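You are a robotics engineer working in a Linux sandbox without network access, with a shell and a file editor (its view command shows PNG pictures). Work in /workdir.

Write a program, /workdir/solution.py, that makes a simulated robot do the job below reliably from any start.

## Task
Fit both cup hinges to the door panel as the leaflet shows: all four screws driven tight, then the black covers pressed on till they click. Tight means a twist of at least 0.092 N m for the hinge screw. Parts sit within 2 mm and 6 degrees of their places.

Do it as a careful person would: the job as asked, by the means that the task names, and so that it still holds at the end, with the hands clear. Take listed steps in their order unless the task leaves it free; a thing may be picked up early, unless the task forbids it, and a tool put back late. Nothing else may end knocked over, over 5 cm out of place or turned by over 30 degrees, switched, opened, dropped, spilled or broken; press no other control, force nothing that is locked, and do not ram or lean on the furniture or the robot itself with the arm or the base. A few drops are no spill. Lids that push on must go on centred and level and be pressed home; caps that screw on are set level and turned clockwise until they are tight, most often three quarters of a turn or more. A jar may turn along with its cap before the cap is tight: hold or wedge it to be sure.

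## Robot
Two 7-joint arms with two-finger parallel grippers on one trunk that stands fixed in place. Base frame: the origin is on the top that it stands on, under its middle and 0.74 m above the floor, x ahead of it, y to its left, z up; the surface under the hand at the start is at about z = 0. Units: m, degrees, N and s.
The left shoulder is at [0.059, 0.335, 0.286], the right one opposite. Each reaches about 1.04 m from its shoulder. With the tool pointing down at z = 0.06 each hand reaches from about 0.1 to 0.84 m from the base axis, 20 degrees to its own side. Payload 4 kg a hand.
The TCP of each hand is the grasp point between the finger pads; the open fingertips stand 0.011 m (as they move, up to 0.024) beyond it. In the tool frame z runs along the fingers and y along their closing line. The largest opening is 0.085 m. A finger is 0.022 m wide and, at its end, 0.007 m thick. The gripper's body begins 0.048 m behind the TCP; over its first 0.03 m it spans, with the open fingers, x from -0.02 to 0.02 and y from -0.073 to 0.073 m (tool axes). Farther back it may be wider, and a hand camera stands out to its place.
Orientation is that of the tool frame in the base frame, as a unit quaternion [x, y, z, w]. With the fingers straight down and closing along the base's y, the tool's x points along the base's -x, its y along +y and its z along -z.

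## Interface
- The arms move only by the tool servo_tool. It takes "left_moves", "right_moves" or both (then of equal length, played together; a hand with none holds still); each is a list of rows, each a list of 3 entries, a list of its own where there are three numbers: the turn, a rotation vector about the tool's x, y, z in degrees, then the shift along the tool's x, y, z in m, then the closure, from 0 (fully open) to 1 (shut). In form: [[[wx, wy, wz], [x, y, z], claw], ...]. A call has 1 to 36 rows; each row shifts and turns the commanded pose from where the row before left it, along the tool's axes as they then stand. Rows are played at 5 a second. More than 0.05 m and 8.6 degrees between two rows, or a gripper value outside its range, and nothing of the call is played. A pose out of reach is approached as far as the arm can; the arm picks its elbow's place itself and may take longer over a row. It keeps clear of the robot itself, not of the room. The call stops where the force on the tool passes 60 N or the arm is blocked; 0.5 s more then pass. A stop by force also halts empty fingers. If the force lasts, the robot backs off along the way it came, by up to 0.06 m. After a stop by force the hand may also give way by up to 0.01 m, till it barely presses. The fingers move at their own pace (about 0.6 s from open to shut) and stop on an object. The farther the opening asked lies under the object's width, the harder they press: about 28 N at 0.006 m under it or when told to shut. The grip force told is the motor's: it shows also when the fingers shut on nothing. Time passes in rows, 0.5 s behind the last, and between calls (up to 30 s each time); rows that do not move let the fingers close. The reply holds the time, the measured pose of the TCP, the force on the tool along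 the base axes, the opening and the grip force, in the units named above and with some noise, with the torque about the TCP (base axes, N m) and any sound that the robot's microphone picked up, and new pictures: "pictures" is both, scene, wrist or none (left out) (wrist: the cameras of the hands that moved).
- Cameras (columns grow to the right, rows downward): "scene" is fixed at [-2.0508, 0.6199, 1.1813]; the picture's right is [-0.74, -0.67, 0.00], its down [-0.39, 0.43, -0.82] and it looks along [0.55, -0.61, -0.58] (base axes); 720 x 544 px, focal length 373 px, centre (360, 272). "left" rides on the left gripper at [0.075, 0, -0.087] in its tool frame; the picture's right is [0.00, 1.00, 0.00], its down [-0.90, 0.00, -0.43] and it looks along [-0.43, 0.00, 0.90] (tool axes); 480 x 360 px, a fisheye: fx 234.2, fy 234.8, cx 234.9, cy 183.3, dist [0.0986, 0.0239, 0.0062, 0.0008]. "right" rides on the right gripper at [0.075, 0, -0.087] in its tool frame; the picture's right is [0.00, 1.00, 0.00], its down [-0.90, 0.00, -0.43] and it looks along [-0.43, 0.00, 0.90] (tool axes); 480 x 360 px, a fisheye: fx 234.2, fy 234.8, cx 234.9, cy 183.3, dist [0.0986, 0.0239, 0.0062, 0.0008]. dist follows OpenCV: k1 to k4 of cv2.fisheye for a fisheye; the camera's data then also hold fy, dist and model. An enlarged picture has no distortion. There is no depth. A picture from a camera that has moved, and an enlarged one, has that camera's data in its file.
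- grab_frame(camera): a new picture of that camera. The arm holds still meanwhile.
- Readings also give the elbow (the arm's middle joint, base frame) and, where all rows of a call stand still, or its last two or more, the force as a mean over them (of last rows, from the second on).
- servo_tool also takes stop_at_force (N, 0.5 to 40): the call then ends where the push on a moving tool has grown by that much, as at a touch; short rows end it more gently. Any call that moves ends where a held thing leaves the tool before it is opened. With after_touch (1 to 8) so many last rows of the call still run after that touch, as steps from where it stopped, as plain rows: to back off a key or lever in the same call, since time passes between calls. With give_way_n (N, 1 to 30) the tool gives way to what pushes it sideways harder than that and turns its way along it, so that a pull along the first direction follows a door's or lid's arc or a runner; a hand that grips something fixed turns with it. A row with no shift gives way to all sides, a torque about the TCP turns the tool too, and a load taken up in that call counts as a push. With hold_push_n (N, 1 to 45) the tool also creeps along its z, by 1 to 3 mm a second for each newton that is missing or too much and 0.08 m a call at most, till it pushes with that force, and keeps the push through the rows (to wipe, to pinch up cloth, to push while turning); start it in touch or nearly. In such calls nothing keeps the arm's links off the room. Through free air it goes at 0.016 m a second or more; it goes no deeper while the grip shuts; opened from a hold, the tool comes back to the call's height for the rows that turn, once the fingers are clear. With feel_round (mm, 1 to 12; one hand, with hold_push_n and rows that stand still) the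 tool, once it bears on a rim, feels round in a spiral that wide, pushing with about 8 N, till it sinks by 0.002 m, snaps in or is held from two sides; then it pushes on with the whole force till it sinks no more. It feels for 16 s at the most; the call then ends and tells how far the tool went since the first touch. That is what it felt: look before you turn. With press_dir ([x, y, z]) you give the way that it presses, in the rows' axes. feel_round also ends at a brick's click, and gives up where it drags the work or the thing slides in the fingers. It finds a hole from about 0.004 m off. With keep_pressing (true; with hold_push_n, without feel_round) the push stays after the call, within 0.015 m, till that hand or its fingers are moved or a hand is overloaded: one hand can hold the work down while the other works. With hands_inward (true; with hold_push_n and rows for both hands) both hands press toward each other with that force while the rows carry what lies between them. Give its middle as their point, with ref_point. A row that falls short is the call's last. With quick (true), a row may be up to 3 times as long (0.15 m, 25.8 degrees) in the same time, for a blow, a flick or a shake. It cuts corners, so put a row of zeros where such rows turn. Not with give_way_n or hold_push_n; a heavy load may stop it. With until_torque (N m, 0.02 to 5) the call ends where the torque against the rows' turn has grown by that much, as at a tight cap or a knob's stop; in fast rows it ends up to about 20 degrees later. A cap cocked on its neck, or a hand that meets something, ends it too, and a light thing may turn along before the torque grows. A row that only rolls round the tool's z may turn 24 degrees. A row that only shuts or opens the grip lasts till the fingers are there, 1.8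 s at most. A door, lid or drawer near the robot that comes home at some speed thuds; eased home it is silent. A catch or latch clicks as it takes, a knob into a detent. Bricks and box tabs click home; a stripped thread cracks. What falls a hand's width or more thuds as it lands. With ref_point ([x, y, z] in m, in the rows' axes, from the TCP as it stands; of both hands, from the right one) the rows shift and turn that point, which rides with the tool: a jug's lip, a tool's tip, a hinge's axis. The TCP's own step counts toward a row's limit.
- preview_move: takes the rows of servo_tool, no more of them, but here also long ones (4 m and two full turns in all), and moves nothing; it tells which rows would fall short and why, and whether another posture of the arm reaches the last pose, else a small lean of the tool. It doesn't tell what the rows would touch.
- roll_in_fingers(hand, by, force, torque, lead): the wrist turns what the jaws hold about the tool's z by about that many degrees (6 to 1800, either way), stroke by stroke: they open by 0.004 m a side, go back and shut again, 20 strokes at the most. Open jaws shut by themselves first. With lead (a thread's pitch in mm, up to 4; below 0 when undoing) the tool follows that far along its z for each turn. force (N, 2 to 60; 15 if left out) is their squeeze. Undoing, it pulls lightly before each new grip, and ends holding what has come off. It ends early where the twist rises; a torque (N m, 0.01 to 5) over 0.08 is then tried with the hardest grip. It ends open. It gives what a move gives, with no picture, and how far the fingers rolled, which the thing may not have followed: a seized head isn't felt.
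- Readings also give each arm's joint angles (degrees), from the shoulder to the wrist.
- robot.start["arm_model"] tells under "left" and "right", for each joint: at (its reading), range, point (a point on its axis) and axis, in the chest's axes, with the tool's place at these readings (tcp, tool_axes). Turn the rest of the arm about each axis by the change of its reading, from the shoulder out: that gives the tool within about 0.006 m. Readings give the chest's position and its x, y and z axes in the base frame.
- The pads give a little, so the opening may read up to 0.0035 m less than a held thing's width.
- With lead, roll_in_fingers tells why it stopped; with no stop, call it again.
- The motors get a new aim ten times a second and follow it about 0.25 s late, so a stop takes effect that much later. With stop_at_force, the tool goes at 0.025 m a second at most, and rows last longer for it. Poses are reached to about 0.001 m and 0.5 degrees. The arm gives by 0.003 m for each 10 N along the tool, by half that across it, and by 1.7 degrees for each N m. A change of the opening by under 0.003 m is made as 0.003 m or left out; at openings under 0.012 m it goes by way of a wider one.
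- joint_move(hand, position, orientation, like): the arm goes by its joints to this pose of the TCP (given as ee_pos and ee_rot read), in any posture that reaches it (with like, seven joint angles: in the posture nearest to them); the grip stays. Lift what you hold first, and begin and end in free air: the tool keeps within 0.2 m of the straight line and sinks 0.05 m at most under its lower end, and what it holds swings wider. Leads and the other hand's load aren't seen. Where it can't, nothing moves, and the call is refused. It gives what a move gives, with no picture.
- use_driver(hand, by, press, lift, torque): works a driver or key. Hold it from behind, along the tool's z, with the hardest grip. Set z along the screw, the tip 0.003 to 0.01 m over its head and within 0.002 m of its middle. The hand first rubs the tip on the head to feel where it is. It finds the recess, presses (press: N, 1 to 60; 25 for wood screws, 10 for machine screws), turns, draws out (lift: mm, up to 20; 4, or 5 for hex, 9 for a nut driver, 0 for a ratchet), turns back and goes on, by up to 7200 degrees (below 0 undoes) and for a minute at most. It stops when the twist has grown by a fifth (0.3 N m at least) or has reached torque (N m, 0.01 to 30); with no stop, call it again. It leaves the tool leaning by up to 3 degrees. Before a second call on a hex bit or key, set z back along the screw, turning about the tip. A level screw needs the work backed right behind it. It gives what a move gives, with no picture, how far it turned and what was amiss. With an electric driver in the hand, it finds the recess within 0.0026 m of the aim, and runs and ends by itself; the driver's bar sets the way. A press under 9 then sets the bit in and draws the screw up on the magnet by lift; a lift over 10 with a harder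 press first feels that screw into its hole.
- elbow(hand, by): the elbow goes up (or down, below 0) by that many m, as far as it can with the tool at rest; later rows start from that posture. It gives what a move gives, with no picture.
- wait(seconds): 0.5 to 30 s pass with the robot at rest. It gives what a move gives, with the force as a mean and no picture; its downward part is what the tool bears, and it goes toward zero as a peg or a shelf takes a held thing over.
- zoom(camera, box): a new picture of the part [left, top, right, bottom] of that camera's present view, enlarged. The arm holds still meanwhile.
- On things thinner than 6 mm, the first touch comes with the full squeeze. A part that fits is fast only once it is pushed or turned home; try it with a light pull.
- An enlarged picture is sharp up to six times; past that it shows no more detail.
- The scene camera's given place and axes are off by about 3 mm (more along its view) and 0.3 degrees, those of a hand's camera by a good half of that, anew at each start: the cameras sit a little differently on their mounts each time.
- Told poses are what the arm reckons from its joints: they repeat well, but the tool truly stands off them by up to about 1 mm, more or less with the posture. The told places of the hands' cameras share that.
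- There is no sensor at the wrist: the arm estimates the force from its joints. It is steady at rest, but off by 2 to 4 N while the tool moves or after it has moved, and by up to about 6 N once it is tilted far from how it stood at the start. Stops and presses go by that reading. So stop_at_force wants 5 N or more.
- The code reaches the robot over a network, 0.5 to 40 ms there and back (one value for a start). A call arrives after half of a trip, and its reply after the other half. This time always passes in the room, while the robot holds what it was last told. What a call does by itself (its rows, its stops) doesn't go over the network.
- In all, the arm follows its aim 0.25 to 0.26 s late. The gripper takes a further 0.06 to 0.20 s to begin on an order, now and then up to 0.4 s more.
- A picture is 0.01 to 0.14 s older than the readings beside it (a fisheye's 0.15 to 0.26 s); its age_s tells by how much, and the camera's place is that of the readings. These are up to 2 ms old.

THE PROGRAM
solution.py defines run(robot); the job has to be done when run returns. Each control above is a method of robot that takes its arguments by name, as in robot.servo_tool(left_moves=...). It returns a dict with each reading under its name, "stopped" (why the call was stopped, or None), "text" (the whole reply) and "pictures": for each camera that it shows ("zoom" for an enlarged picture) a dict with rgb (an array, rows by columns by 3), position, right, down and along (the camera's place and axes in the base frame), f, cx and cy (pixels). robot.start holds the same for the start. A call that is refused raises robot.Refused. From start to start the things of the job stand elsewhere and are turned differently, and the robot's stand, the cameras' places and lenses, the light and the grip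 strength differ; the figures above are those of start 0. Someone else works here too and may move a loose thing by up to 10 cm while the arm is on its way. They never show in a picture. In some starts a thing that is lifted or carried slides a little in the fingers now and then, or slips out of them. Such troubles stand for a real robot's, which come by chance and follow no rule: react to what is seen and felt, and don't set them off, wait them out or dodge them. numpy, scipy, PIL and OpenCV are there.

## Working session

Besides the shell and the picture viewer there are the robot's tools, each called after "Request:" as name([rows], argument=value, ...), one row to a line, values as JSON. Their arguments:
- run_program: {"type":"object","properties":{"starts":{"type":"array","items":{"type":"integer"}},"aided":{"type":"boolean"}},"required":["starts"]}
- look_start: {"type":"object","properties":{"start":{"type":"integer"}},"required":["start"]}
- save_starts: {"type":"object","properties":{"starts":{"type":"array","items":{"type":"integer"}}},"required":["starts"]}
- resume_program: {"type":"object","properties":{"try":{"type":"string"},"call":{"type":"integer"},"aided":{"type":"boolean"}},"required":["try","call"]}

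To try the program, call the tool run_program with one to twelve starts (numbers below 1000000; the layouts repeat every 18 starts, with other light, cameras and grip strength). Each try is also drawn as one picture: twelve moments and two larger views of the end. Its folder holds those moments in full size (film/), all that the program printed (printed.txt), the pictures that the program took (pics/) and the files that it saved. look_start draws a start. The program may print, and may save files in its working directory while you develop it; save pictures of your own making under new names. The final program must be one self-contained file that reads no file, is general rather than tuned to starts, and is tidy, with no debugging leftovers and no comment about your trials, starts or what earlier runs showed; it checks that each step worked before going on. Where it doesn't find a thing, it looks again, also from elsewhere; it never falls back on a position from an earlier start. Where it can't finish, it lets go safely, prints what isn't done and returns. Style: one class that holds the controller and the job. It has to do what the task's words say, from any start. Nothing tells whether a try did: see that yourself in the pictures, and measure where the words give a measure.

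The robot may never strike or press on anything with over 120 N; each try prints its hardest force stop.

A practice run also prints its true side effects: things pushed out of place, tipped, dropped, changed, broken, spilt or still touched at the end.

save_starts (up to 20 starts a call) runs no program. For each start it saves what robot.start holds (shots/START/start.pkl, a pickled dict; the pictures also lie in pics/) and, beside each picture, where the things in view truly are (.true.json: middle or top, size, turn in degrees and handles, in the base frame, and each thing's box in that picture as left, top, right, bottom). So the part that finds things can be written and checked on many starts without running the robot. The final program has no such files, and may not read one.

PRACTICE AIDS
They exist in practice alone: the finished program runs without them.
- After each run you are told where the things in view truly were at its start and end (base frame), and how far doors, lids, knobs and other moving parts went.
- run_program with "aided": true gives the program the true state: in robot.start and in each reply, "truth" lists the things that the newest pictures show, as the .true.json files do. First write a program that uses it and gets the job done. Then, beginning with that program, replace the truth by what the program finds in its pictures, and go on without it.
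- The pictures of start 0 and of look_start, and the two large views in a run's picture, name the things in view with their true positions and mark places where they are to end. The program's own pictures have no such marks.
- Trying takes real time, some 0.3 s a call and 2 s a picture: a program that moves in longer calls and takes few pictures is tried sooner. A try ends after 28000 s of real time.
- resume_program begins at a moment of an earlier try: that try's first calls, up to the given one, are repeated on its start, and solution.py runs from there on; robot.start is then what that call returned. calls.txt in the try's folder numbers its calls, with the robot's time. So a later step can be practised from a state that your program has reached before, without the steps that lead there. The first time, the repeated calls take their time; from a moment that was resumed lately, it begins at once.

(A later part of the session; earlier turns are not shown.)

```bash
cd /workdir && sed -n 420,914p src/f_job.py
```

```text
        for spot in self.survey_spots():
            views.append(self.look_over(spot))
            tiles += self.tiles(spot)
        views.append(self.look_over((min(x + 0.03, 0.42), y - 0.4)))
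        self.move_panel(refine(PANEL, self.panel.frame, views, blurs=(2, 1), share=0)[0])
        self.find_furnishings(views)
        self.find_parts(tiles, [HINGE])

    def search(self, spots):
        """Looks for loose parts round the spots, from well over whatever may stand there."""
        if self.tool()[2, 3] < 0.15:
            self.feel(0.05)
        tiles = []
        for spot in spots:
            self.look_over(spot)
            tiles += self.tiles(spot)
        self.find_parts(tiles, HINGES)

    def match_screw(self, middle, view):
        """The frame and agreement of a loose screw, which lies on something or leans in a free hole."""
        fits = [match(SCREW, placed(foot) @ SCREW.rest, view, 0.017)
                for foot in self.supports(SCREW, middle, view.frame[:3, 3], 0.01)]
        fits += [leaning_screw(model, self.mouth(hole), view) for hole in self.holes for model in LEANING_SCREWS
                 if hole.cup.hinge and not hole.screw and np.linalg.norm(self.mouth(hole) - middle) < 0.02]
        return best_fit((frame, score * (glitter(view, frame) > 0.04)) for frame, score in fits)

    def locate(self, thing):
        """Takes a close look at a loose part. Tells whether it is there; if not, it is forgotten."""
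        model, middle = thing.model, apply(thing.frame, thing.model.middle)
        view = self.closeup(middle, model.size)
        frame, score = self.match_screw(middle, view) if model is SCREW else match_askew(model, thing.frame, view)
        if score > model.sure:
            for twin in set(self.twins(model, frame)) - {thing}:
                self.things.remove(twin)
            vars(thing).update(frame=frame, score=1.0, certain=True, examined=True)
            return True
        self.mirages.append((model, thing.frame))
        if thing.certain:
            self.miss(thing, middle)
        else:
            self.things.remove(thing)
        return False

    def locate_driver(self):
        """Takes a close look at the driver's top from over it. Tells whether it is there."""
        view = self.closeup(apply(self.driver.frame, UP * 0.19), DRIVER.size)
        frame, score = match(DRIVER, self.driver.frame, view, 0.02)
        there = score > DRIVER.sure and orange_handle(frame, [view], 0)[1] > 0.15
        if not there:
            frame, _ = orange_handle(self.driver.frame, [self.look_over(self.driver.frame[:3, 3])], 0.13)
        self.move_block(footing(DRIVER, frame))
        return there

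    def locate_panel(self, seat):
        """Corrects the panel's place from a close look at one of its seats."""
        point, parts = seat[:3, 3], [(PANEL, np.eye(4))] + [(thing.model, thing.seat) for thing in self.fitted()]
        wide, near = [self.closeup(apply(self.panel.frame, point), size) for size in (0.09, 0.035)]
        around, shifts = joined(parts, point, 0.12), grid((0.012, 0.012, 0), 1.5 * MM) - UP * self.panel.frame[2, 3]
        frame, _ = best_guess(around, shifted(self.panel.frame, shifts), [wide], 'xyZ', share=0)
        raised, _ = refine(around, frame, [wide], 'xyzZ', blurs=(2, 1, 1), share=0)
        frame = shifted(frame, (raised - frame)[:3, 3] * 0.4 * (abs(raised[2, 3]) < 3 * MM))  # depth shows poorly
        frame, score = refine(joined(parts, point, 0.036), frame, [near], 'xyZ', share=0.4)
        if score < 0.25:
            self.find_panel([self.panel.frame[:2, 3] + shift for shift in ((0, 0), (0, 0.1), (0, -0.1))])
            raise Trouble('the panel is not where it was seen')
        self.move_panel(frame)

    def locate_load(self):
        """Finds how the held thing sits in the fingers. Tells whether it is still held well."""
        load, model, tool = self.load, self.load.thing.model, self.tool()
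        views = [self.closeup(apply(tool @ load.hold, point), size, self.pads()) for point, size in model.details]
        axes, spot = placed(yaw=tool_pose(tool)[3]), load.grasp.spot
        slides = grid((model.swing * 0.22 * MM, 0, 0), 1.5 * MM)[:, None] - np.outer(np.linspace(-0.4, 1, 71) * model.play, UP)
        guesses = [shifted(tool @ placed(spot, pitch=swing) @ shifted(load.taken, -spot), apply(axes, slides.reshape(-1, 3)))
                   for swing in range(-model.swing, model.swing + 1, 7)]
        frame, score = best_guess(model, np.vstack(guesses), views, model.freedom, (5, 3, 1.5), axes=axes, share=0)
        if score < model.sure:
            return False
        load.hold = inverse(tool) @ frame
        return alike(inverse(load.hold) @ placed(spot), inverse(load.taken) @ placed(spot), 0.6 * model.play + MM, max(model.swing, 8))

    def locate_screw(self, hole):
        """Tells whether a screw shows in a hole, and notes how deep it is in."""
        seat = self.flange(hole.cup, hole.y)
        mouth, depths = self.panel.frame @ seat, np.arange(-1.5, 11 if hole.driven else 1.5, 0.5) * MM
        view = self.closeup(apply(mouth, UP * 8 * MM), 0.018)
        frame, score = best_guess(SCREW, shifted(mouth @ STANDING, -np.outer(depths, UP)), [view], 'xy',
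                                  others=[(thing.model, thing.frame) for thing in (self.panel, hole.cup.hinge)])
        _, bare = best_guess(BARE_HOLE, shifted(mouth, grid((1.5 * MM, 1.5 * MM, 0), 0.5 * MM)), [view], 'xy')
        found = inverse(mouth) @ frame
        if score > max(0.12, 0.65 * bare) and np.linalg.norm(found[:2, 3]) < 2.5 * MM:
            hole.screw = hole.screw or self.add(SCREW, frame)
            self.fix(hole.screw, seat @ found)
        elif hole.screw:
            self.miss(hole.screw, frame[:3, 3])
            hole.screw = None
        return hole.screw is not None

    # ------------------------------------------------------------ taking and setting down

    def arrivals(self, hand, grasp_, hold, goals, boxes):
        """The options to bring a part, so held, to goals. A goal has the part's frame, a cost,
        and the shifts from there along which the tool comes in."""
        ways = np.array([[shifted(goal.frame @ inverse(hold), shift) for shift in goal.way] for goal in goals])
        spheres = np.vstack([hand_spheres(grasp_.width), hand_spheres(min(grasp_.width + 7 * MM, 0.085))])
        costs = strain(self.arms[hand], ways, spheres, boxes)
        return [(goal, way[0], cost + goal.cost) for goal, way, cost in zip(goals, ways, costs) if cost < np.inf]

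    def transfers(self, thing, frame, goals, final):
        """The options to take a thing from a frame and bring it to one of the goals."""
        model, boxes, options = thing.model, self.obstacles(thing), []
        all_boxes, screens = boxes + boxes_of([Item(model=model, frame=frame)]), self.screens(thing, self.stand)
        for grasp_, hand in product(model.grasps, HANDS):
            if final and not grasp_.final:
                continue
            tool, spread, shut = frame @ inverse(grasp_.hold), hand_spheres(grasp_.opening), hand_spheres(grasp_.width)
            swept = np.vstack([spread, shut] + [shut * [1, 0, 1, 1]] * (thing.misses < 3))  # nothing else between the pads
            way = np.array([shifted(tool, UP * model.hover * part) for part in (1, 0.5, 0)])
            cost = grasp_.cost + strain(self.arms[hand], way[None], swept, boxes)[0]
            if cost < np.inf:
                blind = screened(apply(frame, model.middle), (way[0] @ self.mount[hand])[:3, 3], screens, 3 * MM)
                laden = np.vstack([shut, load_spheres(model, grasp_.hold)])
                options += [Item(hand=hand, thing=thing, grasp=grasp_, goal=goal, blind=blind, cost=cost + 4 * blind + more,
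                                 stops=[(way[0], spread, all_boxes), (entry, laden, boxes)])
                            for goal, entry, more in self.arrivals(hand, grasp_, grasp_.hold, goals(grasp_.hold), boxes)]
        return options

    def rests(self, model):
        """Goals that set a part down on a free place of the panel."""
        frames, boxes = [], self.obstacles(self.panel, self.stand)
        for x, y in product((-0.055, -0.01), (-0.09, 0, 0.09)):
            point = apply(self.panel.frame, (x, y, PANEL_TOP))
            if gaps(np.array([[*point, 0.04]]), boxes, 0)[0] > 0:
                frames += [placed(point, yaw) @ model.rest for yaw in range(0, 360, 30)]
        return [Item(frame=frame, cost=0, way=[UP * model.hover, UP * 2 * MM]) for frame in frames]

    def pick(self, model):
        """The loose part to take next; looks for one if none is known. A screw, which is too small
        to be sure of from afar, and a part that couldn't be taken are looked at closely first."""
        def promise(part):
            return part.score * 0.4 ** part.misses

        for looks in range(12):
            if self.missed_at:
                self.search([self.missed_at.pop()])
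            if max(map(promise, self.loose(model)), default=0) < (0.14 if looks % 4 == 3 else 0.03):
                self.search(self.survey_spots())
            if not self.loose(model) or self.late():
                break
            thing = max(self.loose(model), key=promise)
            if thing.examined or not (model is SCREW or thing.misses):
                return thing
            thing.score *= 0.8
            self.look_at(apply(thing.frame, model.middle), (0.16, 0.19, 0.24), 17, range(0, 360, 30))
            if self.locate(thing):
                return thing
        raise Trouble(f'no loose {model.name} was found')

    def relay(self, thing, goals=None):
        """The option to move a thing onto the panel, so that it lies well for the goals, if any."""
        rests = self.rests(thing.model)
        for rest in rests if goals else ():
            rest.cost = min((option.cost for option in self.transfers(thing, rest.frame, goals, True)), default=np.inf)
        rests = [rest for rest in rests if rest.cost < np.inf]
        return self.plan(self.transfers(thing, thing.frame, lambda hold: rests, False)) if rests else None

    def make_room(self, thing):
        """The option to move a loose part that hems a thing in."""
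        near = [other for model in (HINGE, COVER) for other in self.loose(model)
                if other is not thing and difference(other.frame, thing.frame)[0] < 0.1]
        return near and self.relay(min(near, key=lambda other: difference(other.frame, thing.frame)[0]))

    def fetch(self, model, goals):
        """Takes up a part so that it can be brought to one of the goals. Where it lies badly for
        that, it is first set down on the panel in a better way."""
        for _ in range(5):
            if self.load:
                return
            thing = self.driver if model is DRIVER else self.pick(model)
            option = direct = self.plan(self.transfers(thing, thing.frame, goals, True))
            if model is not DRIVER and not (direct and direct.total < 5 + 2 * thing.moves):
                option = self.relay(thing, goals) or direct
            if model is not DRIVER and (not option or thing.misses % 3 == 2):
                option = self.make_room(thing) or option
            if not option:
                thing.misses += 1
                break
            if self.take(option) and option is not direct:
                option.thing.moves += 1
                self.set_down([option.goal])
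        if not self.load:
            raise Trouble(f'no way to take the {model.name} was found')

    def take(self, option):
        """Takes up a thing, unless a close look shows that it lies otherwise than was thought."""
        thing, grasp_, model, planned = option.thing, option.grasp, option.thing.model, option.thing.frame
        self.use(option.hand)
        self.grip(min(grasp_.opening, self.reading('opening')))
        self.travel(option.stops[0][0])
        self.grip(grasp_.opening)
        there = self.locate_driver() if model is DRIVER else option.blind and thing.examined or self.locate(thing)
        if not there or not alike(planned, thing.frame, 0.01, 12):
            return False
        target = thing.frame @ inverse(grasp_.hold)
        self.settle(shifted(target, UP * model.hover * (0.4 if model is SCREW else 0.9)), grasp_.spot, MM)
        self.feel(target[2, 3] + 2 * MM - self.tool()[2, 3], step=3 * MM)
        if self.tool()[2, 3] < target[2, 3] + 4 * MM:
            lower = min(thing.misses, 2) * 0.7 * MM
            self.settle(shifted(target, -UP * lower), grasp_.spot, (0.35 if model is SCREW else 0.8) * MM)
            hold = shifted(grasp_.hold, (apply(inverse(self.tool()) @ target, grasp_.spot) - grasp_.spot) * [1, 0, 1])
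            self.grip(0)
            if abs(self.reading('opening') - grasp_.width) < 2.5 * MM:
                self.load, thing.misses = Item(thing=thing, grasp=grasp_, taken=hold, hold=hold, misses=0), 0
                self.rise(model.hover, 0.008)
                return True
            self.grip(grasp_.opening)
        thing.misses, thing.examined = thing.misses + 1, not option.blind
        self.dead_ends.append(option.stops[0][0])
        self.rise(target[2, 3] + model.hover - self.tool()[2, 3])
        raise Trouble(f'the fingers did not get hold of the {model.name}')

    def bring(self, goals):
        """Carries the load to where the way in to the best of the goals begins. Gives that goal."""
        load, boxes, spheres = self.load, self.obstacles(), self.spheres(self.hand)
        option = self.plan([Item(hand=self.hand, goal=goal, cost=cost, stops=[(entry, spheres, boxes)])
                            for goal, entry, cost in self.arrivals(self.hand, load.grasp, load.hold, goals, boxes)])
        if option is None:
            raise Trouble(f'no way to bring the {load.thing.model.name} was found')
        self.travel(option.stops[0][0])
        return option.goal

    def present(self, model, goals):
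        """Fetches a part, brings it to one of the goals and makes sure how it is held. Gives the goal."""
        if self.load and not (self.load.thing.model.name == model.name and self.load.grasp.final):
            self.put_aside()
        self.fetch(model, goals)
        goal, planned = self.bring(goals(self.load.hold)), self.load.hold
        if not self.locate_load():
            self.put_aside()
            raise Trouble(f'the {model.name} did not sit well in the fingers')
        return goal if difference(planned, self.load.hold)[1] < 6 else self.bring(goals(self.load.hold))

    def height_over(self, frame, point=np.zeros(3)):
        return (apply(self.tool() @ self.load.hold, point) - apply(frame, point))[2]

    def hover(self, frame, height, point=np.zeros(3), tolerance=0.5 * MM):
        """Brings the load over a frame and down to a height, with its given point precisely in place.
        After setbacks it aims a little aside. Tells whether it got there without a touch."""
        aside = self.dice.uniform(-1, 1, 3) * [1, 1, 0] * min(self.setbacks, 4) * 0.25 * MM
        target = shifted(frame @ inverse(self.load.hold), aside + UP * height)
        self.slide(shifted(target, UP * max(self.height_over(frame, point) - height, 0)), 0.012)
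        if self.feel(height - self.height_over(frame, point)):
            return False
        self.settle(target, apply(self.load.hold, point), tolerance)
        return True

    def insert(self, frame, height, slack, tolerance, point=np.zeros(3), force=6):
        """Lowers the load from a height into its frame. If it stops short by more than the slack,
        it is lifted clear again."""
        if self.hover(frame, height, point, tolerance):
            self.feel(-height - 4 * MM, force, min(height / 6, 2 * MM))
        if self.height_over(frame, point) > slack:
            self.load.misses += 1
            self.rise(height + 0.01, 4 * MM)
            raise Trouble(f'the {self.load.thing.model.name} did not go in')

    def snapped(self):
        """Whether something was heard to snap on, and not to pop off again."""
        return self.sounds.rfind('snap') > self.sounds.rfind('pop')

    def press(self, force):
        """Pushes down until something snaps on or the push has a force, and then takes the push off."""
        for _ in range(16):
            if not self.snapped() and self.reading('force')[2] < force:
                self.rise(-1.5 * MM)
        self.rise(max(self.reading('force')[2] - 3, 0) * 0.33 * MM)

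    def release(self, spare, height):
        """Opens the fingers by so much and lifts them off. Gives the thing."""
        load, self.load = self.load, None
        load.thing.frame = self.tool() @ load.hold
        self.grip(load.grasp.width + spare)
        self.rise(height, 6 * MM)
        return load.thing

    def set_down(self, goals):
        goal, model = self.bring(goals), self.load.thing.model
        if self.hover(goal.frame, 4 * MM, tolerance=MM):
            self.feel(-(4.5 if model is SCREW else 8) * MM, 6, MM)
        vars(self.release(0.012, model.hover)).update(frame=goal.frame, examined=False)

    def put_aside(self):
        """Sets the load down on the panel or where it came from; the driver goes into its block."""
        thing = self.load.thing
        if thing is self.driver:
            self.return_driver()
        else:
            self.set_down(self.rests(thing.model) + [Item(frame=thing.frame, cost=2, way=[UP * thing.model.hover, UP * 2 * MM])])

    # ------------------------------------------------------------ the steps of the job

    def fit_hinge(self, cup):
        def goals(hold):
            frame = self.panel.frame @ cup.seat
            aside = (frame @ inverse(hold))[:3, 1] * (0.06 if abs(hold[1, 1]) > 0.7 else 0.045)
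            return [Item(frame=frame, cost=0, way=[side * aside + UP * 0.06, UP * 0.06, UP * 0.03, UP * 0]) for side in (-1, 1)]

        self.present(HINGE, goals)
        self.locate_panel(cup.seat @ placed(UP * (PANEL_TOP - CUP_FLOOR)))
        seat = self.panel.frame @ cup.seat
        self.insert(seat, PANEL_TOP - CUP_FLOOR + 3 * MM, 4 * MM, 0.55 * MM, force=8)
        hinge = self.release(0.02, HINGE.hover)
        view = self.closeup(apply(seat, UP * HINGE.level), HINGE.size)
        frame, score = best_fit(refine(HINGE, turned(seat, yaw) @ LEAN, [view], blurs=(5, 3, 1.5),
                                       others=[(PANEL, self.panel.frame)]) for yaw in (-6, 0, 6))
        hinge.model, hinge.frame = HINGE, frame
        if score < HINGE.sure or not alike(frame, seat @ LEAN, 3 * MM, 1.5 + 0.2 * self.setbacks):
            raise Trouble('the hinge does not sit true in its cup')
        cup.hinge, cup.seat = hinge, turned(cup.seat, wrap(heading(frame[:3, 0]) - heading(seat[:3, 0])))
        self.fix(hinge, cup.seat @ LEAN)

    def stand_screw(self, hole):
        seat = self.flange(hole.cup, hole.y)

        def goals(hold):
            frames = [(turned(self.panel.frame @ seat @ STANDING, yaw), yaw) for yaw in range(-150, 181, 30)]
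            return [Item(frame=frame, cost=(yaw / 120) ** 2, yaw=yaw,
                         way=[side * frame[:3, 1] * 0.03 + UP * 0.025, UP * 0.025, UP * 0])
                    for frame, yaw in frames for side in (-1, 1)]

        if hole.tried and not self.load:
            self.look_at(self.mouth(hole) + UP * 8 * MM, (0.18, 0.22), 12, range(0, 360, 30), (-30, 30))
            self.locate_panel(seat)
            if self.locate_screw(hole):
                return
            hole.tried = self.locate(self.add(SCREW, placed(self.mouth(hole)) @ SCREW.rest, certain=False))
        goal = self.present(SCREW, goals)
        entry, hole.tried = self.tool(), True
        self.locate_panel(seat)
        self.insert(turned(self.panel.frame @ seat @ STANDING, goal.yaw), 4.7 * MM, 1.7 * MM, 0.25 * MM, SCREW_TIP, 5)
        hole.screw = self.release(7 * MM, 0.025)
        self.slide(entry, 0.012)
        self.fix(hole.screw, seat @ STANDING)
        self.locate_panel(seat)
        if not self.locate_screw(hole):
            raise Trouble('the screw did not stay in its hole')

    def drive_screw(self, hole):
        seat = self.flange(hole.cup, hole.y)

        def goals(hold):
            frames = [turned(self.panel.frame @ hole.screw.seat, yaw) for yaw in range(0, 360, 30)]
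            return [Item(frame=frame, cost=0.5 * (1 + (frame @ inverse(hold))[0, 0]),
                         way=[UP * 0.035 - (frame @ inverse(hold))[:3, 0] * 0.018, UP * 0.012, -UP * 0.012])
                    for frame in frames]

        yaw = heading(self.present(DRIVER, goals).frame[:3, 0])
        self.locate_panel(seat)
        if not self.locate_screw(hole):
            raise Trouble('the screw is no longer in its hole')
        head = apply(hole.screw.frame, UP * 2.1 * MM)
        if not self.hover(placed(head, yaw), 7 * MM):
            self.rise(0.01)
            raise Trouble('the driver touched something on its way down')
        self.sounds, hole.driven = '', True
        self.call('use_driver', hand=self.hand, by=7200, press=12, lift=5, torque=0.13)
        deepest, clicked = self.tool(), 'click' in self.sounds
        self.withdraw()
        self.locate_load()
        if not clicked or (deepest @ self.load.hold)[2, 3] > (self.panel.frame @ seat @ DRIVEN)[2, 3] + 2 * MM:
            raise Trouble('the screw was not driven home')
        hole.tight = True
        self.fix(hole.screw, seat @ DRIVEN)
        self.fix(hole.cup.hinge, hole.cup.seat)

    def withdraw(self):
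        """Eases the bit out of the screw, so that it doesn't lift the panel."""
        for _ in range(5):
            self.rise(2 * MM, MM)
        self.rise(0.03, 0.005)

    def return_driver(self):
        home = self.block.frame @ DRIVER.rest
        aside = -(home @ inverse(self.load.hold))[:3, 0] * 0.025
        self.bring([Item(frame=home, cost=0, way=[aside + UP * 0.1, UP * 0.08, UP * 0])])
        self.locate_load()
        frame, score = match(BLOCK, self.block.frame, self.closeup(apply(self.block.frame, UP * BLOCK.level), BLOCK.size), 0.02)
        if score < BLOCK.sure:
            spots = [self.block.frame[:2, 3] + shift for shift in ((0, 0), (-0.08, 0), (0, -0.08))]
            self.block.frame = self.find(BLOCK, spots, BLOCK.level, 2 * MM, 0.3)[0]
            raise Trouble('the tool block is not where it was seen')
        self.block.frame = frame
        self.insert(frame @ DRIVER.rest, 0.07, 6 * MM, 0.6 * MM, force=10)
        self.release(0.03, 0.06)
        self.move_block(frame)

    def fit_cover(self, cup):
        seat = self.flange(cup)

        def goals(hold):
            frame = self.panel.frame @ seat
            back = -frame[:3, 0] * 0.012
            return [Item(frame=turned(frame, yaw), yaw=yaw, cost=0.5 * (1 + (turned(frame, yaw) @ inverse(hold))[0, 0]),
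                         way=[back + UP * 0.075, back + UP * 0.02, UP * 0.011, UP * 0]) for yaw in (0, 180)]

        for sighting in self.loose(SCREW):
            self.things.remove(sighting)
        goal = self.present(COVER, goals)
        self.locate_panel(seat)
        frame = turned(self.panel.frame @ seat @ placed(COVER_AIMS[cup.presses % len(COVER_AIMS)]), goal.yaw)
        self.slide(shifted(frame @ inverse(self.load.hold), goal.way[1]), 0.012)
        self.insert(frame, 4 * MM, 3.5 * MM, 0.3 * MM)
        self.hover(frame, self.height_over(frame), tolerance=0.3 * MM)
        cup.presses, self.sounds = cup.presses + 1, ''
        self.press(25)
        cover = self.release(0.019, 0.025)
        cover.frame = shifted(frame, UP * 1.5 * MM)
        if not self.snapped():
            self.press_from_above()
        self.feel(0.06, 15, 6 * MM)
        if not self.snapped():
            raise Trouble('the cover did not click')
        cup.cover = cover
        self.fix(cover, seat)

    def press_from_above(self):
        """Presses on a cover with the fingertips; between the pads it slides under a hard push."""
        self.grip(0.046)
        self.feel(-0.02, 6, 2 * MM)
        self.press(32)

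    def wake(self):
        """Lifts both hands clear, parks them, and calibrates their cameras."""
        for self.hand in HANDS:
            x, _, z = self.tool()[:3, 3]
            self.rise(max(0.33 - z, 0), 0.03)
            self.slide(shifted(self.tool(), (min(0.45 - x, 0), 0, 0)), 0.03)
        for self.hand in HANDS[::-1]:
            self.parked = False
            self.park()
            self.calibrate()
        self.awake = True

    def steps_left(self):
        """What remains to do, in its order, as (description, method, arguments)."""
        steps = [] if self.awake else [('get the arms ready', self.wake, ())]
        steps += [] if self.driver else [('find the panel and the parts', self.survey, ())]
        steps += [(f'fit {cup.name}', self.fit_hinge, (cup,)) for cup in self.cups if not cup.hinge]
        standing = [(f'set {hole.name}', self.stand_screw, (hole,)) for hole in self.holes if not hole.screw]
        driving = [(f'tighten {hole.name}', self.drive_screw, (hole,)) for hole in self.holes if not hole.tight]
        if self.load and self.load.thing is self.driver and (standing or not driving):
            steps.append(('put the driver back', self.return_driver, ()))
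        return steps + standing + driving + [(f'press the cover on {cup.name}', self.fit_cover, (cup,))
                                             for cup in self.cups if not cup.cover]

    def let_go(self):
        """Sets the load down right where it is, by touch, and lifts the hand clear."""
        self.feel(-self.tool()[2, 3])
        self.miss(self.release(0.015, 0.08), self.tool()[:3, 3])

    def start_afresh(self, for_good=False):
        """Frees the hand and takes the arm back to its plain posture. The driver, which can't stand
        by itself, is only let go of outside its block at the very end."""
        if self.load:
            self.attempt('put the load aside', self.put_aside)
        if self.load and (for_good or self.load.thing is not self.driver):
            self.let_go()
        if not self.load:
            self.park()

    def attempt(self, description, step, arguments=()):
        try:
            step(*arguments)
        except Trouble as trouble:
            print(f'Trying to {description}: {trouble}.')
            return False
        return True

    def run(self):
        for _ in range(120):
            if not self.steps_left() or self.setbacks > 15 or self.late():
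                break
            if self.attempt(*self.steps_left()[0]):
                self.setbacks, self.dead_ends = 0, []
            else:
                self.setbacks += 1
                if self.setbacks % 4 == 0 or self.load and self.load.misses >= 2:
                    self.attempt('start afresh', self.start_afresh)
        self.attempt('clear the hands', self.start_afresh, (True,))
        for description, _, _ in self.steps_left():
            print(f'Not done: {description}.')


def run(robot):
    HingeFitter(robot).run()
```

```bash
cd /workdir && cat src/c_shapes.py src/e_room.py
```

```text
# ---------------------------------------------------------------- shapes (sizes in mm)

def rectangle(length, width, x=0.0, y=0.0):
    return np.array([[-1, -1], [1, -1], [1, 1], [-1, 1]]) * [length / 2, width / 2] + [x, y]


def circle(diameter, x=0.0, y=0.0, corners=32):
    angles = np.arange(corners) * 2 * np.pi / corners
    return np.stack([np.cos(angles), np.sin(angles)], 1) * diameter / 2 + [x, y]


def at_height(outline, z):
    return np.column_stack([outline, np.full(len(outline), z)]) * MM


def solid(*layers):
    """The convex body round layers (outline, z): its faces, and its edges with their two normals."""
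    corners = np.vstack([at_height(*layer) for layer in layers])
    hull = spatial.ConvexHull(corners)
    normals = hull.equations[:, :3]
    edges = [(*corners[np.delete(face, k)], normals[i], normals[j], normals[i] @ normals[j] < 0.8)
             for i, face in enumerate(hull.simplices) for k, j in enumerate(hull.neighbors[i])
             if j > i and normals[i] @ normals[j] < 0.9999]
    return Item(faces=np.unique(hull.equations.round(7), axis=0), edges=edges, weight=1.0, corners=corners)


def prism(outline, bottom, top):
    return solid((outline, bottom), (outline, top))


def loop(corners, normal=UP, weight=1.0):
    """A closed line, seen from the side that the normal points to."""
    edges = [(a, b, normal, normal, True) for a, b in zip(corners, np.roll(corners, 1, 0))]
    return Item(faces=None, edges=edges, weight=weight)


def line(outline, z, weight=1.0):
    """A closed line on an upward face, such as the rim of a hole."""
    return loop(at_height(outline, z), UP, weight)


def sheet(width, foot, top, normal=UP):
    """The rim of a standing rectangle whose lower and upper edges run along y at (x, z)."""
    return loop(np.array([[x, side * width / 2, z] for (x, z), side in
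                          ((foot, -1), (foot, 1), (top, 1), (top, -1))]) * MM, normal)


def thread(diameter, bottom, top, pitch, weight):
    """The ridges of a thread, as far as they face the eye."""
    turns = np.arange(0, (top - bottom) / pitch, 1 / 12)
    normals = np.array([direction(360 * turn) for turn in turns])
    corners = (normals * diameter / 2 + UP * (bottom + pitch * turns[:, None])) * MM
    edges = [(a, b, n, m, True) for a, b, n, m in zip(corners, corners[1:], normals, normals[1:])]
    return Item(faces=None, edges=edges, weight=weight)


def facets(diameter, bottom, top, weight):
    """Lines up a round wall, for the edges between its flats."""
    normals = [direction(angle) for angle in range(0, 360, 20)]
    edges = [(*[(n * diameter / 2 + UP * z) * MM for z in (bottom, top)], n, n, True) for n in normals]
    return Item(faces=None, edges=edges, weight=weight)


def shape(spacing, *pieces, boxes=(), name='', share=0.7, **traits):
    """A model: points along all edges of the pieces to match, and boxes to keep clear of."""
    samples, solids = [], [piece for piece in pieces if piece.faces is not None]
    for piece in pieces:
        for a, b, first, second, sharp in piece.edges:
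            count = int(np.ceil(np.linalg.norm(b - a) / (spacing * MM)))
            samples += [(a + (b - a) * (k + 0.5) / count, (b - a) / count, first, second, sharp,
                         piece.weight) for k in range(count)]
    points, steps, first, second, sharp, weights = map(np.array, zip(*samples))
    return Item(points=points, steps=steps, normals=(first, second), sharp=sharp, weights=weights,
                bodies=[piece.faces for piece in solids], corners=[piece.corners for piece in solids],
                middle=(points.min(0) + points.max(0)) / 2, name=name, share=share, **traits,
                boxes=extents(*boxes) or [(piece.corners.min(0), piece.corners.max(0)) for piece in solids])


def lying(model, pitch, middle, **traits):
    """The same part at rest on another side, with its middle over the origin and in its level."""
    rest = placed(pitch=pitch)
    centre, lowest = apply(rest, np.array(middle) * MM), apply(rest, model.points)[:, 2].min()
    rest[:3, 3] = -centre[0], -centre[1], -lowest
    return Item(**{**vars(model), 'rest': rest, 'level': centre[2] - lowest, 'coarse': model, **traits})


def extents(*ranges):
    """Boxes, as their low and high corners, from their ranges in x, y and z."""
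    return [np.reshape(numbers, (3, 2)).T * MM for numbers in ranges]


def room(*ranges):
    """A model that is only kept clear of."""
    return Item(name='', boxes=extents(*ranges))


def pad_end(opening):
    """How far the fingertips stand beyond the TCP; they swing on links."""
    return np.sqrt((57.49 * MM) ** 2 - (opening / 2 - 5.5 * MM) ** 2) - 33 * MM


@lru_cache(None)
def fingers(millimetres):
    """The model of both finger pads, in the tool's frame, at an opening."""
    end, angles = pad_end(millimetres * MM) / MM, np.radians(np.linspace(0, 90, 5))
    profile = [(side * (6.5 + 4.5 * np.cos(angle)), end - 4.5 + 4.5 * np.sin(angle))
               for side in (-1, 1) for angle in angles] + [(-11, end - 37.5), (11, end - 37.5)]
    return shape(1, *[solid(*[([(x, side * (millimetres / 2 + y)) for y in layer], z) for x, z in profile])
                      for side in (-1, 1) for layer in ((0.15, 1.75), (1.75, 6.85))])


PANEL_TOP, CUP_FLOOR = 18 * MM, 6.5 * MM
CUPS = [(77.5, -85.0), (77.5, 85.0)]
FLANGE_X, HOLES_Y, POST_X = -9.5, (-22.5, 22.5), 10.0
PANEL = shape(2, prism(rectangle(200, 300), 0, 18), *[line(circle(35.4, x, y), 18, 2) for x, y in CUPS],
              *[line(circle(4.3, x + FLANGE_X, y + dy, 16), 18, 4) for x, y in CUPS for dy in HOLES_Y],
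              name='panel')

# A loose thing has its frame at rest on a support. It is searched for in a level over that support,
# with a grain and in turns; a picture of its size shows it, and from an agreement of sure on it counts.
FOOT = [solid((circle(34.6), 0.5), (circle(35), 11.1)), line(circle(32.4), 11.1),
        prism(rectangle(17, 59.8, FLANGE_X), 11.5, 13.1),
        *[line(circle(5.7, FLANGE_X, y, 16), 13.1, 3) for y in HOLES_Y]]
POST = rectangle(12.7, 16.9, POST_X)
SPOTS = [loop(np.insert(circle(7.5, 0, z, 16), 0, 3.65, axis=1) * MM, direction(180)) for z in (40, 60.5)]
HINGE = shape(1, *FOOT, *SPOTS, solid((POST, 20.5), (POST, 74.3), (rectangle(11.2, 15.4, POST_X), 75)),
              name='hinge', rest=np.eye(4), level=13 * MM, grain=0.7 * MM, turns=range(0, 360, 6),
              size=0.055, sure=0.27, coarse=shape(1, *FOOT))
COVER = shape(1, solid((rectangle(23, 66), 0), (rectangle(23, 66), 8.5), (rectangle(20, 63), 10)),
              name='cover', rest=np.eye(4), level=8 * MM, grain=0.7 * MM, turns=range(-90, 90, 5),
              size=0.05, sure=0.27)
SCREW = shape(0.4, solid((circle(8.9), -2.1), (circle(8.9), 0.8), (circle(7.1), 2.1)), line(circle(6.0), 2.1),
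              solid((circle(4.6), -2.1), (circle(4.6), -13.3), (circle(3.8), -14.4)),
              thread(4.8, -13.3, -3.1, 0.5, 0.25), facets(8.95, -2.1, 0.8, 0.5),
              name='screw', rest=placed((6 * MM, 0, 4.4 * MM), pitch=79), level=4 * MM, grain=0.15 * MM,
              turns=range(0, 360, 10), size=0.026, sure=0.08, share=1)

CROSS = np.array([[x * a - y * b, x * b + y * a] for a, b in ((1, 0), (0, 1), (-1, 0), (0, -1))
                  for x, y in ((5.1, -1), (5.1, 1), (1, 1))])
HANDLE = solid(*[(np.vstack([circle(diameter, x, y, 12) for x, y in rectangle(32, 32)]), 167 + side * half)
                 for diameter, half in ((10, 48), (8.7, 50.5), (5, 52.3), (0.5, 53)) for side in (-1, 1)])
DRIVER = shape(1.5, HANDLE, line(CROSS, 220, 3), prism(circle(24), 86, 114), prism(circle(6.2), 16, 86),
               solid((circle(1), 0), (circle(5), 6), (circle(5), 16)),
               *[sheet(26, (21 * side, 124), (21 * side, 190), np.array([side, 0, 0])) for side in (-1, 1)],
               name='driver', rest=placed(UP * 6 * MM), level=0.226, grain=0.6 * MM, turns=range(-45, 46, 5),
               size=0.07, sure=0.2)
BLOCK = shape(2, prism(rectangle(105, 70), 0, 70), line(circle(11), 70, 3),
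              name='tool block', rest=np.eye(4), level=0.07, grain=MM, turns=range(-45, 46, 5), size=0.085, sure=0.2)

# Until it is screwed down, a hinge hangs on its flange and leans in the cup.
LEAN = placed((-MM, 0, 11.5 * MM), pitch=3) @ placed((MM, 0, -11.5 * MM))
STANDING, DRIVEN, SCREW_TIP = placed(UP * 13.3 * MM), placed(UP * 3.7 * MM), -UP * 14.4 * MM
BARE_HOLE = shape(0.4, line(circle(5.7), 1.6), line(circle(4.3), 0))
LEANING_SCREWS = [lying(SCREW, pitch, SCREW_TIP / MM, sunk=sunk * MM) for pitch, sunk in ((32, 2), (46, 0.5), (60, 0))]

SCREW_BLOCK = shape(4, line(rectangle(40, 136), 16), *[line(circle(5, 0, y, 6), 16) for y in (-48, -16, 16, 48)],
                    boxes=[(-21, 21, -69, 69, 0, 16)])
LEAFLET = shape(12, sheet(420, (0, 0), (0, 327)), boxes=[(-2, 200, -213, 213, 0, 329)])
RACK = shape(8, sheet(193, (90, 13), (84, 155)),
             *[line(rectangle(5, length, 54 - 36 * k), 52) for k, length in enumerate((188, 188, 117, 117, 117))],
             boxes=[(-110, 110, -63, 63, 0, 53), (12, 60, -98, 98, 0, 53), (80, 95, -101, 101, 0, 157)])
HAND_TOOLS = room((-190, 30, 58, 102, 0, 33))
WALL = room((0, 500, -2000, 2000, 0, 1500))
UNSEEN = room((-500, 1500, -2000, 0, 0, 268))
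UPPER_ARM = room(*[(-a, a, -b, b, 230, 750) for a, b in ((82, 34), (34, 82), (62, 62))])
STAND = room((-1000, 1500, -2000, 2000, -100, 0), (-120, 74, -30, 30, 82, 102), (-42, 42, -33, 33, 0, 82),
             (-16, 16, -16, 16, 0, 250), (-28, 28, -28, 28, 250, 900),
             *[(x - a, x + a, y - b, y + b, 0, top) for x, y, top in ((0, 0, 50), (60, 330, 340), (60, -330, 340))
               for a, b in ((51, 20), (20, 51), (38, 38))])


# ---------------------------------------------------------------- room to move

def hand_spheres(opening):
    """Spheres (x, y, z, radius) in the tool's frame that fill the fingers, wrist and camera."""
    half, end = opening / MM / 2, pad_end(opening) / MM
    finger = [(x, half + 3.5, end - back, 3.5) for x in (-7.5, 0, 7.5) for back in (3.5, 11, 19, 27)]
    finger += [(0, half + 8, end - 32, 10), (0, half + 18, end - 48, 15), (0, half / 2 + 8, end - 62, 20),
               (0, half / 2 + 40, -72, 16)]
    body = [(0, 0, -100, 39), (0, 0, -130, 42), (0, 0, -165, 45), (0, 0, -200, 45), (0, 0, -235, 45),
            (0, 0, -270, 46), (0, 0, -310, 50), (82, 0, -102, 25), (50, 0, -125, 25)]
    return np.array(finger + [(x, -y, z, radius) for x, y, z, radius in finger] + body) * MM


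def load_spheres(model, hold):
    """Points all over a held thing's boxes, as spheres in the tool's frame."""
    points = [point for low, high in model.boxes for point in
              product(*[np.linspace(a, b, int((b - a) / 0.025) + 2) for a, b in zip(low, high)])]
    return np.column_stack([apply(hold, points), np.zeros(len(points))])


def carried(frames, spheres):
    """The spheres of a tool at each of its frames."""
    centres = spheres[:, :3] @ frames[..., :3, :3].swapaxes(-1, -2) + frames[..., None, :3, 3]
    return np.concatenate([centres, np.broadcast_to(spheres[:, 3:], centres.shape[:-1] + (1,))], -1)


def link_spheres(shoulder, elbow, wrist):
    """Spheres along the upper arm and the forearm."""
    centres = np.stack([a + (b - a) * part for a, b in ((shoulder, elbow), (elbow, wrist))
                        for part in (0.4, 0.6, 0.8, 1.0)], -2)
    return np.concatenate([centres, np.full(centres.shape[:-1] + (1,), 0.048)], -1)


def boxes_of(things):
    return [(shifted(thing.frame, thing.frame[:3, :3] @ (low + high) / 2), (high - low) / 2)
            for thing in things for low, high in thing.model.boxes]


def gaps(spheres, boxes, margin):
    """How far each sphere is from the nearest box; boxes over margin below it don't count."""
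    flat = spheres.reshape(-1, 4)
    result, bottom = np.full(len(flat), 1.0), flat[:, 2] - flat[:, 3] - margin
    for frame, half in boxes:
        near = np.flatnonzero(bottom < frame[2, 3] + np.abs(frame[2, :3]) @ half)
        outside = np.abs((flat[near, :3] - frame[:3, 3]) @ frame[:3, :3]) - half
        distance = np.linalg.norm(np.maximum(outside, 0), axis=1) + np.minimum(outside.max(1, initial=-1), 0)
        result[near] = np.minimum(result[near], distance - flat[near, 3])
    return result.reshape(spheres.shape[:-1])


def screened(point, eye, boxes, margin):
    """Whether one of the boxes, grown by the margin, holds a point or hides it from the eye."""
    bodies = [np.column_stack([np.vstack([np.eye(3), -np.eye(3)]), -np.tile(half + margin, 2)]) @ inverse(frame)
              for frame, half in boxes]
    return hidden(point[None], eye, bodies)[0]


def strain(arm, frames, spheres, boxes):
    """The cost of each row of tool frames for an arm with its elbow up: infinite where one of them
    is out of reach or has no room, and high near the limits of the joints."""
    upper, fore, last = arm.lengths
    wrist = frames[..., :3, 3] - last * frames[..., :3, 2]
    reach, along = np.linalg.norm(wrist - arm.shoulder, axis=-1, keepdims=True), unit(wrist - arm.shoulder)
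    foot = np.minimum((upper ** 2 - fore ** 2 + reach ** 2) / (2 * reach), upper)
    elbow = arm.shoulder + along * foot + unit(UP - along * along[..., 2:]) * np.sqrt(upper ** 2 - foot ** 2)
    forearm = np.einsum('...i,...ij', unit(wrist - elbow), frames[..., :3, :3])
    bend, roll, reach = np.degrees(np.arccos(forearm[..., 2])), np.abs(heading(forearm)), reach[..., 0]
    cost = (((reach - 0.5) / 0.22) ** 4 + (np.maximum(roll - 135, 0) / 30) ** 2
            + (np.maximum(np.abs(bend - 62) - 35, 0) / 18) ** 2)
    cost = np.where((reach > 0.26) & (reach < 0.715) & (bend < 120), cost, np.inf).max(1)
    near = np.isfinite(cost)
    spheres = np.concatenate([carried(frames[near], spheres), link_spheres(arm.shoulder, elbow[near], wrist[near])], 2)
    gap = gaps(spheres, boxes + arm.fence, 0).min((1, 2), initial=1)
    cost[near] += np.where(gap < 0, np.inf, 3 * np.maximum(1 - gap / (8 * MM), 0) ** 2)
    return cost


def path(centre, start, goal, height, bend, haste, count):
    """Tool poses from start to goal: up to the height, across, and down again. With bend they go
    round the centre, with haste the tool hangs straight on the way. The first and the last five
    are on the upright legs."""
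    ends = np.array([start, goal])
    ends[:, 2] = np.maximum(ends[:, 2], height)
    across, offsets = np.linspace(*ends, count + 1), ends[:, :2] - centre[:2]
    part = np.linspace(0, 1, count + 1) ** (1 + haste)
    across[:, 4] = start[4] * part[::-1] + goal[4] * part
    if bend:
        radius = np.linspace(*np.linalg.norm(offsets, axis=1), count + 1)
        angle = np.radians(np.linspace(*heading(offsets), count + 1))
        across[:, :2] = centre[:2] + (radius * [np.cos(angle), np.sin(angle)]).T
    return np.vstack([np.linspace(start, ends[0], 6)[:-1], across, np.linspace(ends[1], goal, 6)[1:]])


def route(arm, joints, start, goal, spheres, boxes):
    """The best way between two tool frames that keeps the arm inside its limits and clear of
    the boxes: its frames, its cost and the joint angles at its end. None if there is no way.
    Wrist and links that are near a box at the start need only come no nearer."""
    start, goal = tool_pose(start), tool_pose(goal)
    turn = wrap(goal[3] - start[3])
    for winding in (turn, turn - np.copysign(360, turn)):
        goal[3] = start[3] + winding
        count = int(max(np.linalg.norm(goal[:3] - start[:3]) / 0.025, np.linalg.norm(goal[3:] - start[3:]) / 7.5)) + 1
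        poses = np.array([path(arm.shoulder, start, goal, min(start[2], goal[2]) + rise, bend, haste, count)
                          for rise in (0, 0.025, 0.06, 0.12, 0.2, 0.3) for bend in (True, False)
                          for haste in ((0, 2) if max(abs(start[4]), abs(goal[4])) > 30 and count > 8 else (0,))])
        frames = tool_frames(poses)
        angles, places, misses = follow(arm, np.tile(joints, (len(poses), 1)), frames)
        slack = np.degrees(np.minimum(angles - arm.limits[:, 0], arm.limits[:, 1] - angles)).min(2)
        able = (slack >= min(3, slack[0, 0] - 0.5)).all(1) & (misses < 0.01).all(1)
        if not able.any():
            continue
        frames, angles, slack = frames[able], angles[able], slack[able]
        links = link_spheres(arm.shoulder, places[able][..., 3, :], places[able][..., 5, :])
        body = np.concatenate([carried(frames, spheres), links], 2)
        gap = gaps(body, boxes + arm.fence, 0.025)
        margins = np.minimum(np.minimum(np.arange(count + 1), np.arange(count, -1, -1)) + 1, 4) * 3 * MM
        needed = np.concatenate([[min(gap[0, 0].min() - MM, 0)] * 5, margins, [0] * 5])[:, None]
        needed = np.where(body[0, 0, :, 3] > 0.03, np.minimum(needed, gap[0, 0] - MM), needed)
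        cost = (np.linalg.norm(np.diff(frames[..., :3, 3], axis=1), axis=2).sum(1)
                + 0.05 * np.abs(np.diff(angles, axis=1)).sum((1, 2))
                + 0.5 * np.maximum(1 - gap[:, 5:-5].min((1, 2)) / 0.025, 0)
                + np.maximum(1 - slack[:, 5:].min(1) / 20, 0) ** 2 + 2 * np.maximum(1 - slack[:, -1] / 25, 0) ** 2
                + (angles[:, -1, 2] / 1.5) ** 4 + 3 * np.clip(1 - angles[:, 5:, 5].min(1) / 0.4, 0, 1) ** 2)
        cost[(gap < needed).any((1, 2))] = np.inf
        if np.isfinite(cost.min()):
            return Item(frames=frames[cost.argmin()], cost=cost.min(), joints=angles[cost.argmin(), -1])
    return None


# ---------------------------------------------------------------- ways to hold the parts

def grasp(model, point, yaw, pitch, spot, width, opening, cost, final=True):
    """A hold in which a point of the resting part, given from its place on the table, lies at a
    spot of the tool. Only a final one serves to fit the part; the others can set it aside."""
    hold = placed(spot) @ inverse(tool_frames([*point, yaw, pitch])) @ model.rest
    return Item(hold=hold, spot=np.array(spot), width=width * MM, opening=opening * MM, cost=cost, final=final)


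def low_spot(depth, pitch, width, aside=0):
    """The spot of the pads that lies depth over their lowest point: at their end or corner."""
    inset = depth / (abs(np.sin(np.radians(pitch))) + np.cos(np.radians(pitch)))
    return np.array([-np.sign(pitch) * (11 - inset) if pitch else aside, 0, pad_end(width * MM) / MM - inset]) * MM


PITCHES = (0, 20, -20, 40, -35, 60)
HEAD = SCREW.rest[:3, 3]

# A part is approached from and lifted to its hover. In the fingers it is looked at in its details
# (point, size); it may have slid down by its play, swung between the pads, and moved with its freedom.
vars(HINGE).update(hover=0.065, details=[((0, 0, 0.008), 0.05)], play=0.046, swing=28, freedom='xyzY', grasps=[
    grasp(HINGE, (POST_X * MM, 0, 0.042), yaw + skew, pitch, (0, 0, 0.01), width, 38,
          abs(yaw) / 150 + abs(pitch) / 25 + abs(skew) / 8, not skew)
    for yaw, width in ((0, 16.9), (90, 12.7), (-90, 12.7), (180, 16.9)) for pitch in PITCHES for skew in (0, -22, 22)])
vars(COVER).update(hover=0.04, details=[((0, 0, 0.006), 0.04)], play=0.008, swing=0, freedom='xyzY', grasps=[
    grasp(COVER, UP * 5 * MM, yaw + skew, pitch, low_spot(3.5 if pitch else 3, pitch, width), width,
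          width + 19 + abs(skew) / 4, abs(pitch) / 40 + abs(skew) / 10, width == 66 and not pitch)
    for yaw, width in ((0, 66), (90, 23), (-90, 23), (180, 66)) for pitch in PITCHES
    for skew in ((0,) if width == 66 else (0, -25, 25))])
vars(DRIVER).update(
    hover=0.09, details=[((0, 0, 0.06), 0.05), ((0, 0, 0.205), 0.04)], play=0.024, swing=0, freedom='xyzXY',
    grasps=[grasp(DRIVER, UP * 0.205, yaw, 0, (-2 * MM, 0, 0), 42, 72, 0) for yaw in (0, 180)])
vars(SCREW).update(hover=0.03, details=[(SCREW.middle, 0.02)], play=0.004, swing=0, freedom='yzX', grasps=[
    *[grasp(SCREW, HEAD, 0, pitch, low_spot(3.9, pitch, 8.9), 8.9, 20, abs(pitch - 62) / 20) for pitch in (54, 62, 70)],
    *[grasp(SCREW, HEAD, yaw, 0, low_spot(3.6, 0, 8.9, aside), 8.9, 18, 0.4, False)
      for yaw in (0, 180) for aside in (-7, 7)],
    *[grasp(SCREW, HEAD, yaw + skew, pitch, low_spot(3.6, pitch, 8.9), 8.9, 18 + abs(skew) / 5,
            abs(pitch) / 40 + (skew / 22) ** 2, False)
      for yaw in (0, 180) for pitch in PITCHES for skew in (0, -15, 15, -30, 30, -45, 45)],
    *[grasp(SCREW, UP * 3.5 * MM, yaw + skew, pitch, low_spot(3, pitch, 16.5), 16.5, 27,
            2 + abs(pitch) / 30 + abs(skew) / 6, False)
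      for yaw in (-90, 90) for pitch in PITCHES[:5] for skew in (0, -12, 12, -25, 25)]])


def fallen_hinge(pitch, face):
    """A hinge that has tipped over, so that a face of its post is on top. It is taken by the post."""
    model = lying(HINGE, pitch, (face, 0, 35), size=0.065, hover=0.05)
    post = apply(model.rest, (POST_X * MM, 0, 0.045))
    model.grasps = [grasp(model, post, yaw, lean, low_spot(5, lean, 16.9), 16.9, 34, 0.3 - abs(lean) / 200)
                    for yaw in (0, 180) for lean in (0, 25, -25, 45, -45, 60)]
    return model


# A fallen hinge lies flat on one of two sides, or with one of its ends up on something.
HINGES = [HINGE] + [fallen_hinge(pitch + tilt, face) for tilt in (0, 15, -15)
                    for pitch, face in ((91, 3.65), (-109.5, 16.35))]

# A cover goes on within about a millimetre of its place; these offsets are tried in turn.
COVER_AIMS = np.array([(x - 0.4, y, 0) for y in (0, 1.2, -1.2) for x in (0, -1.2, 1.2)]) * MM
```

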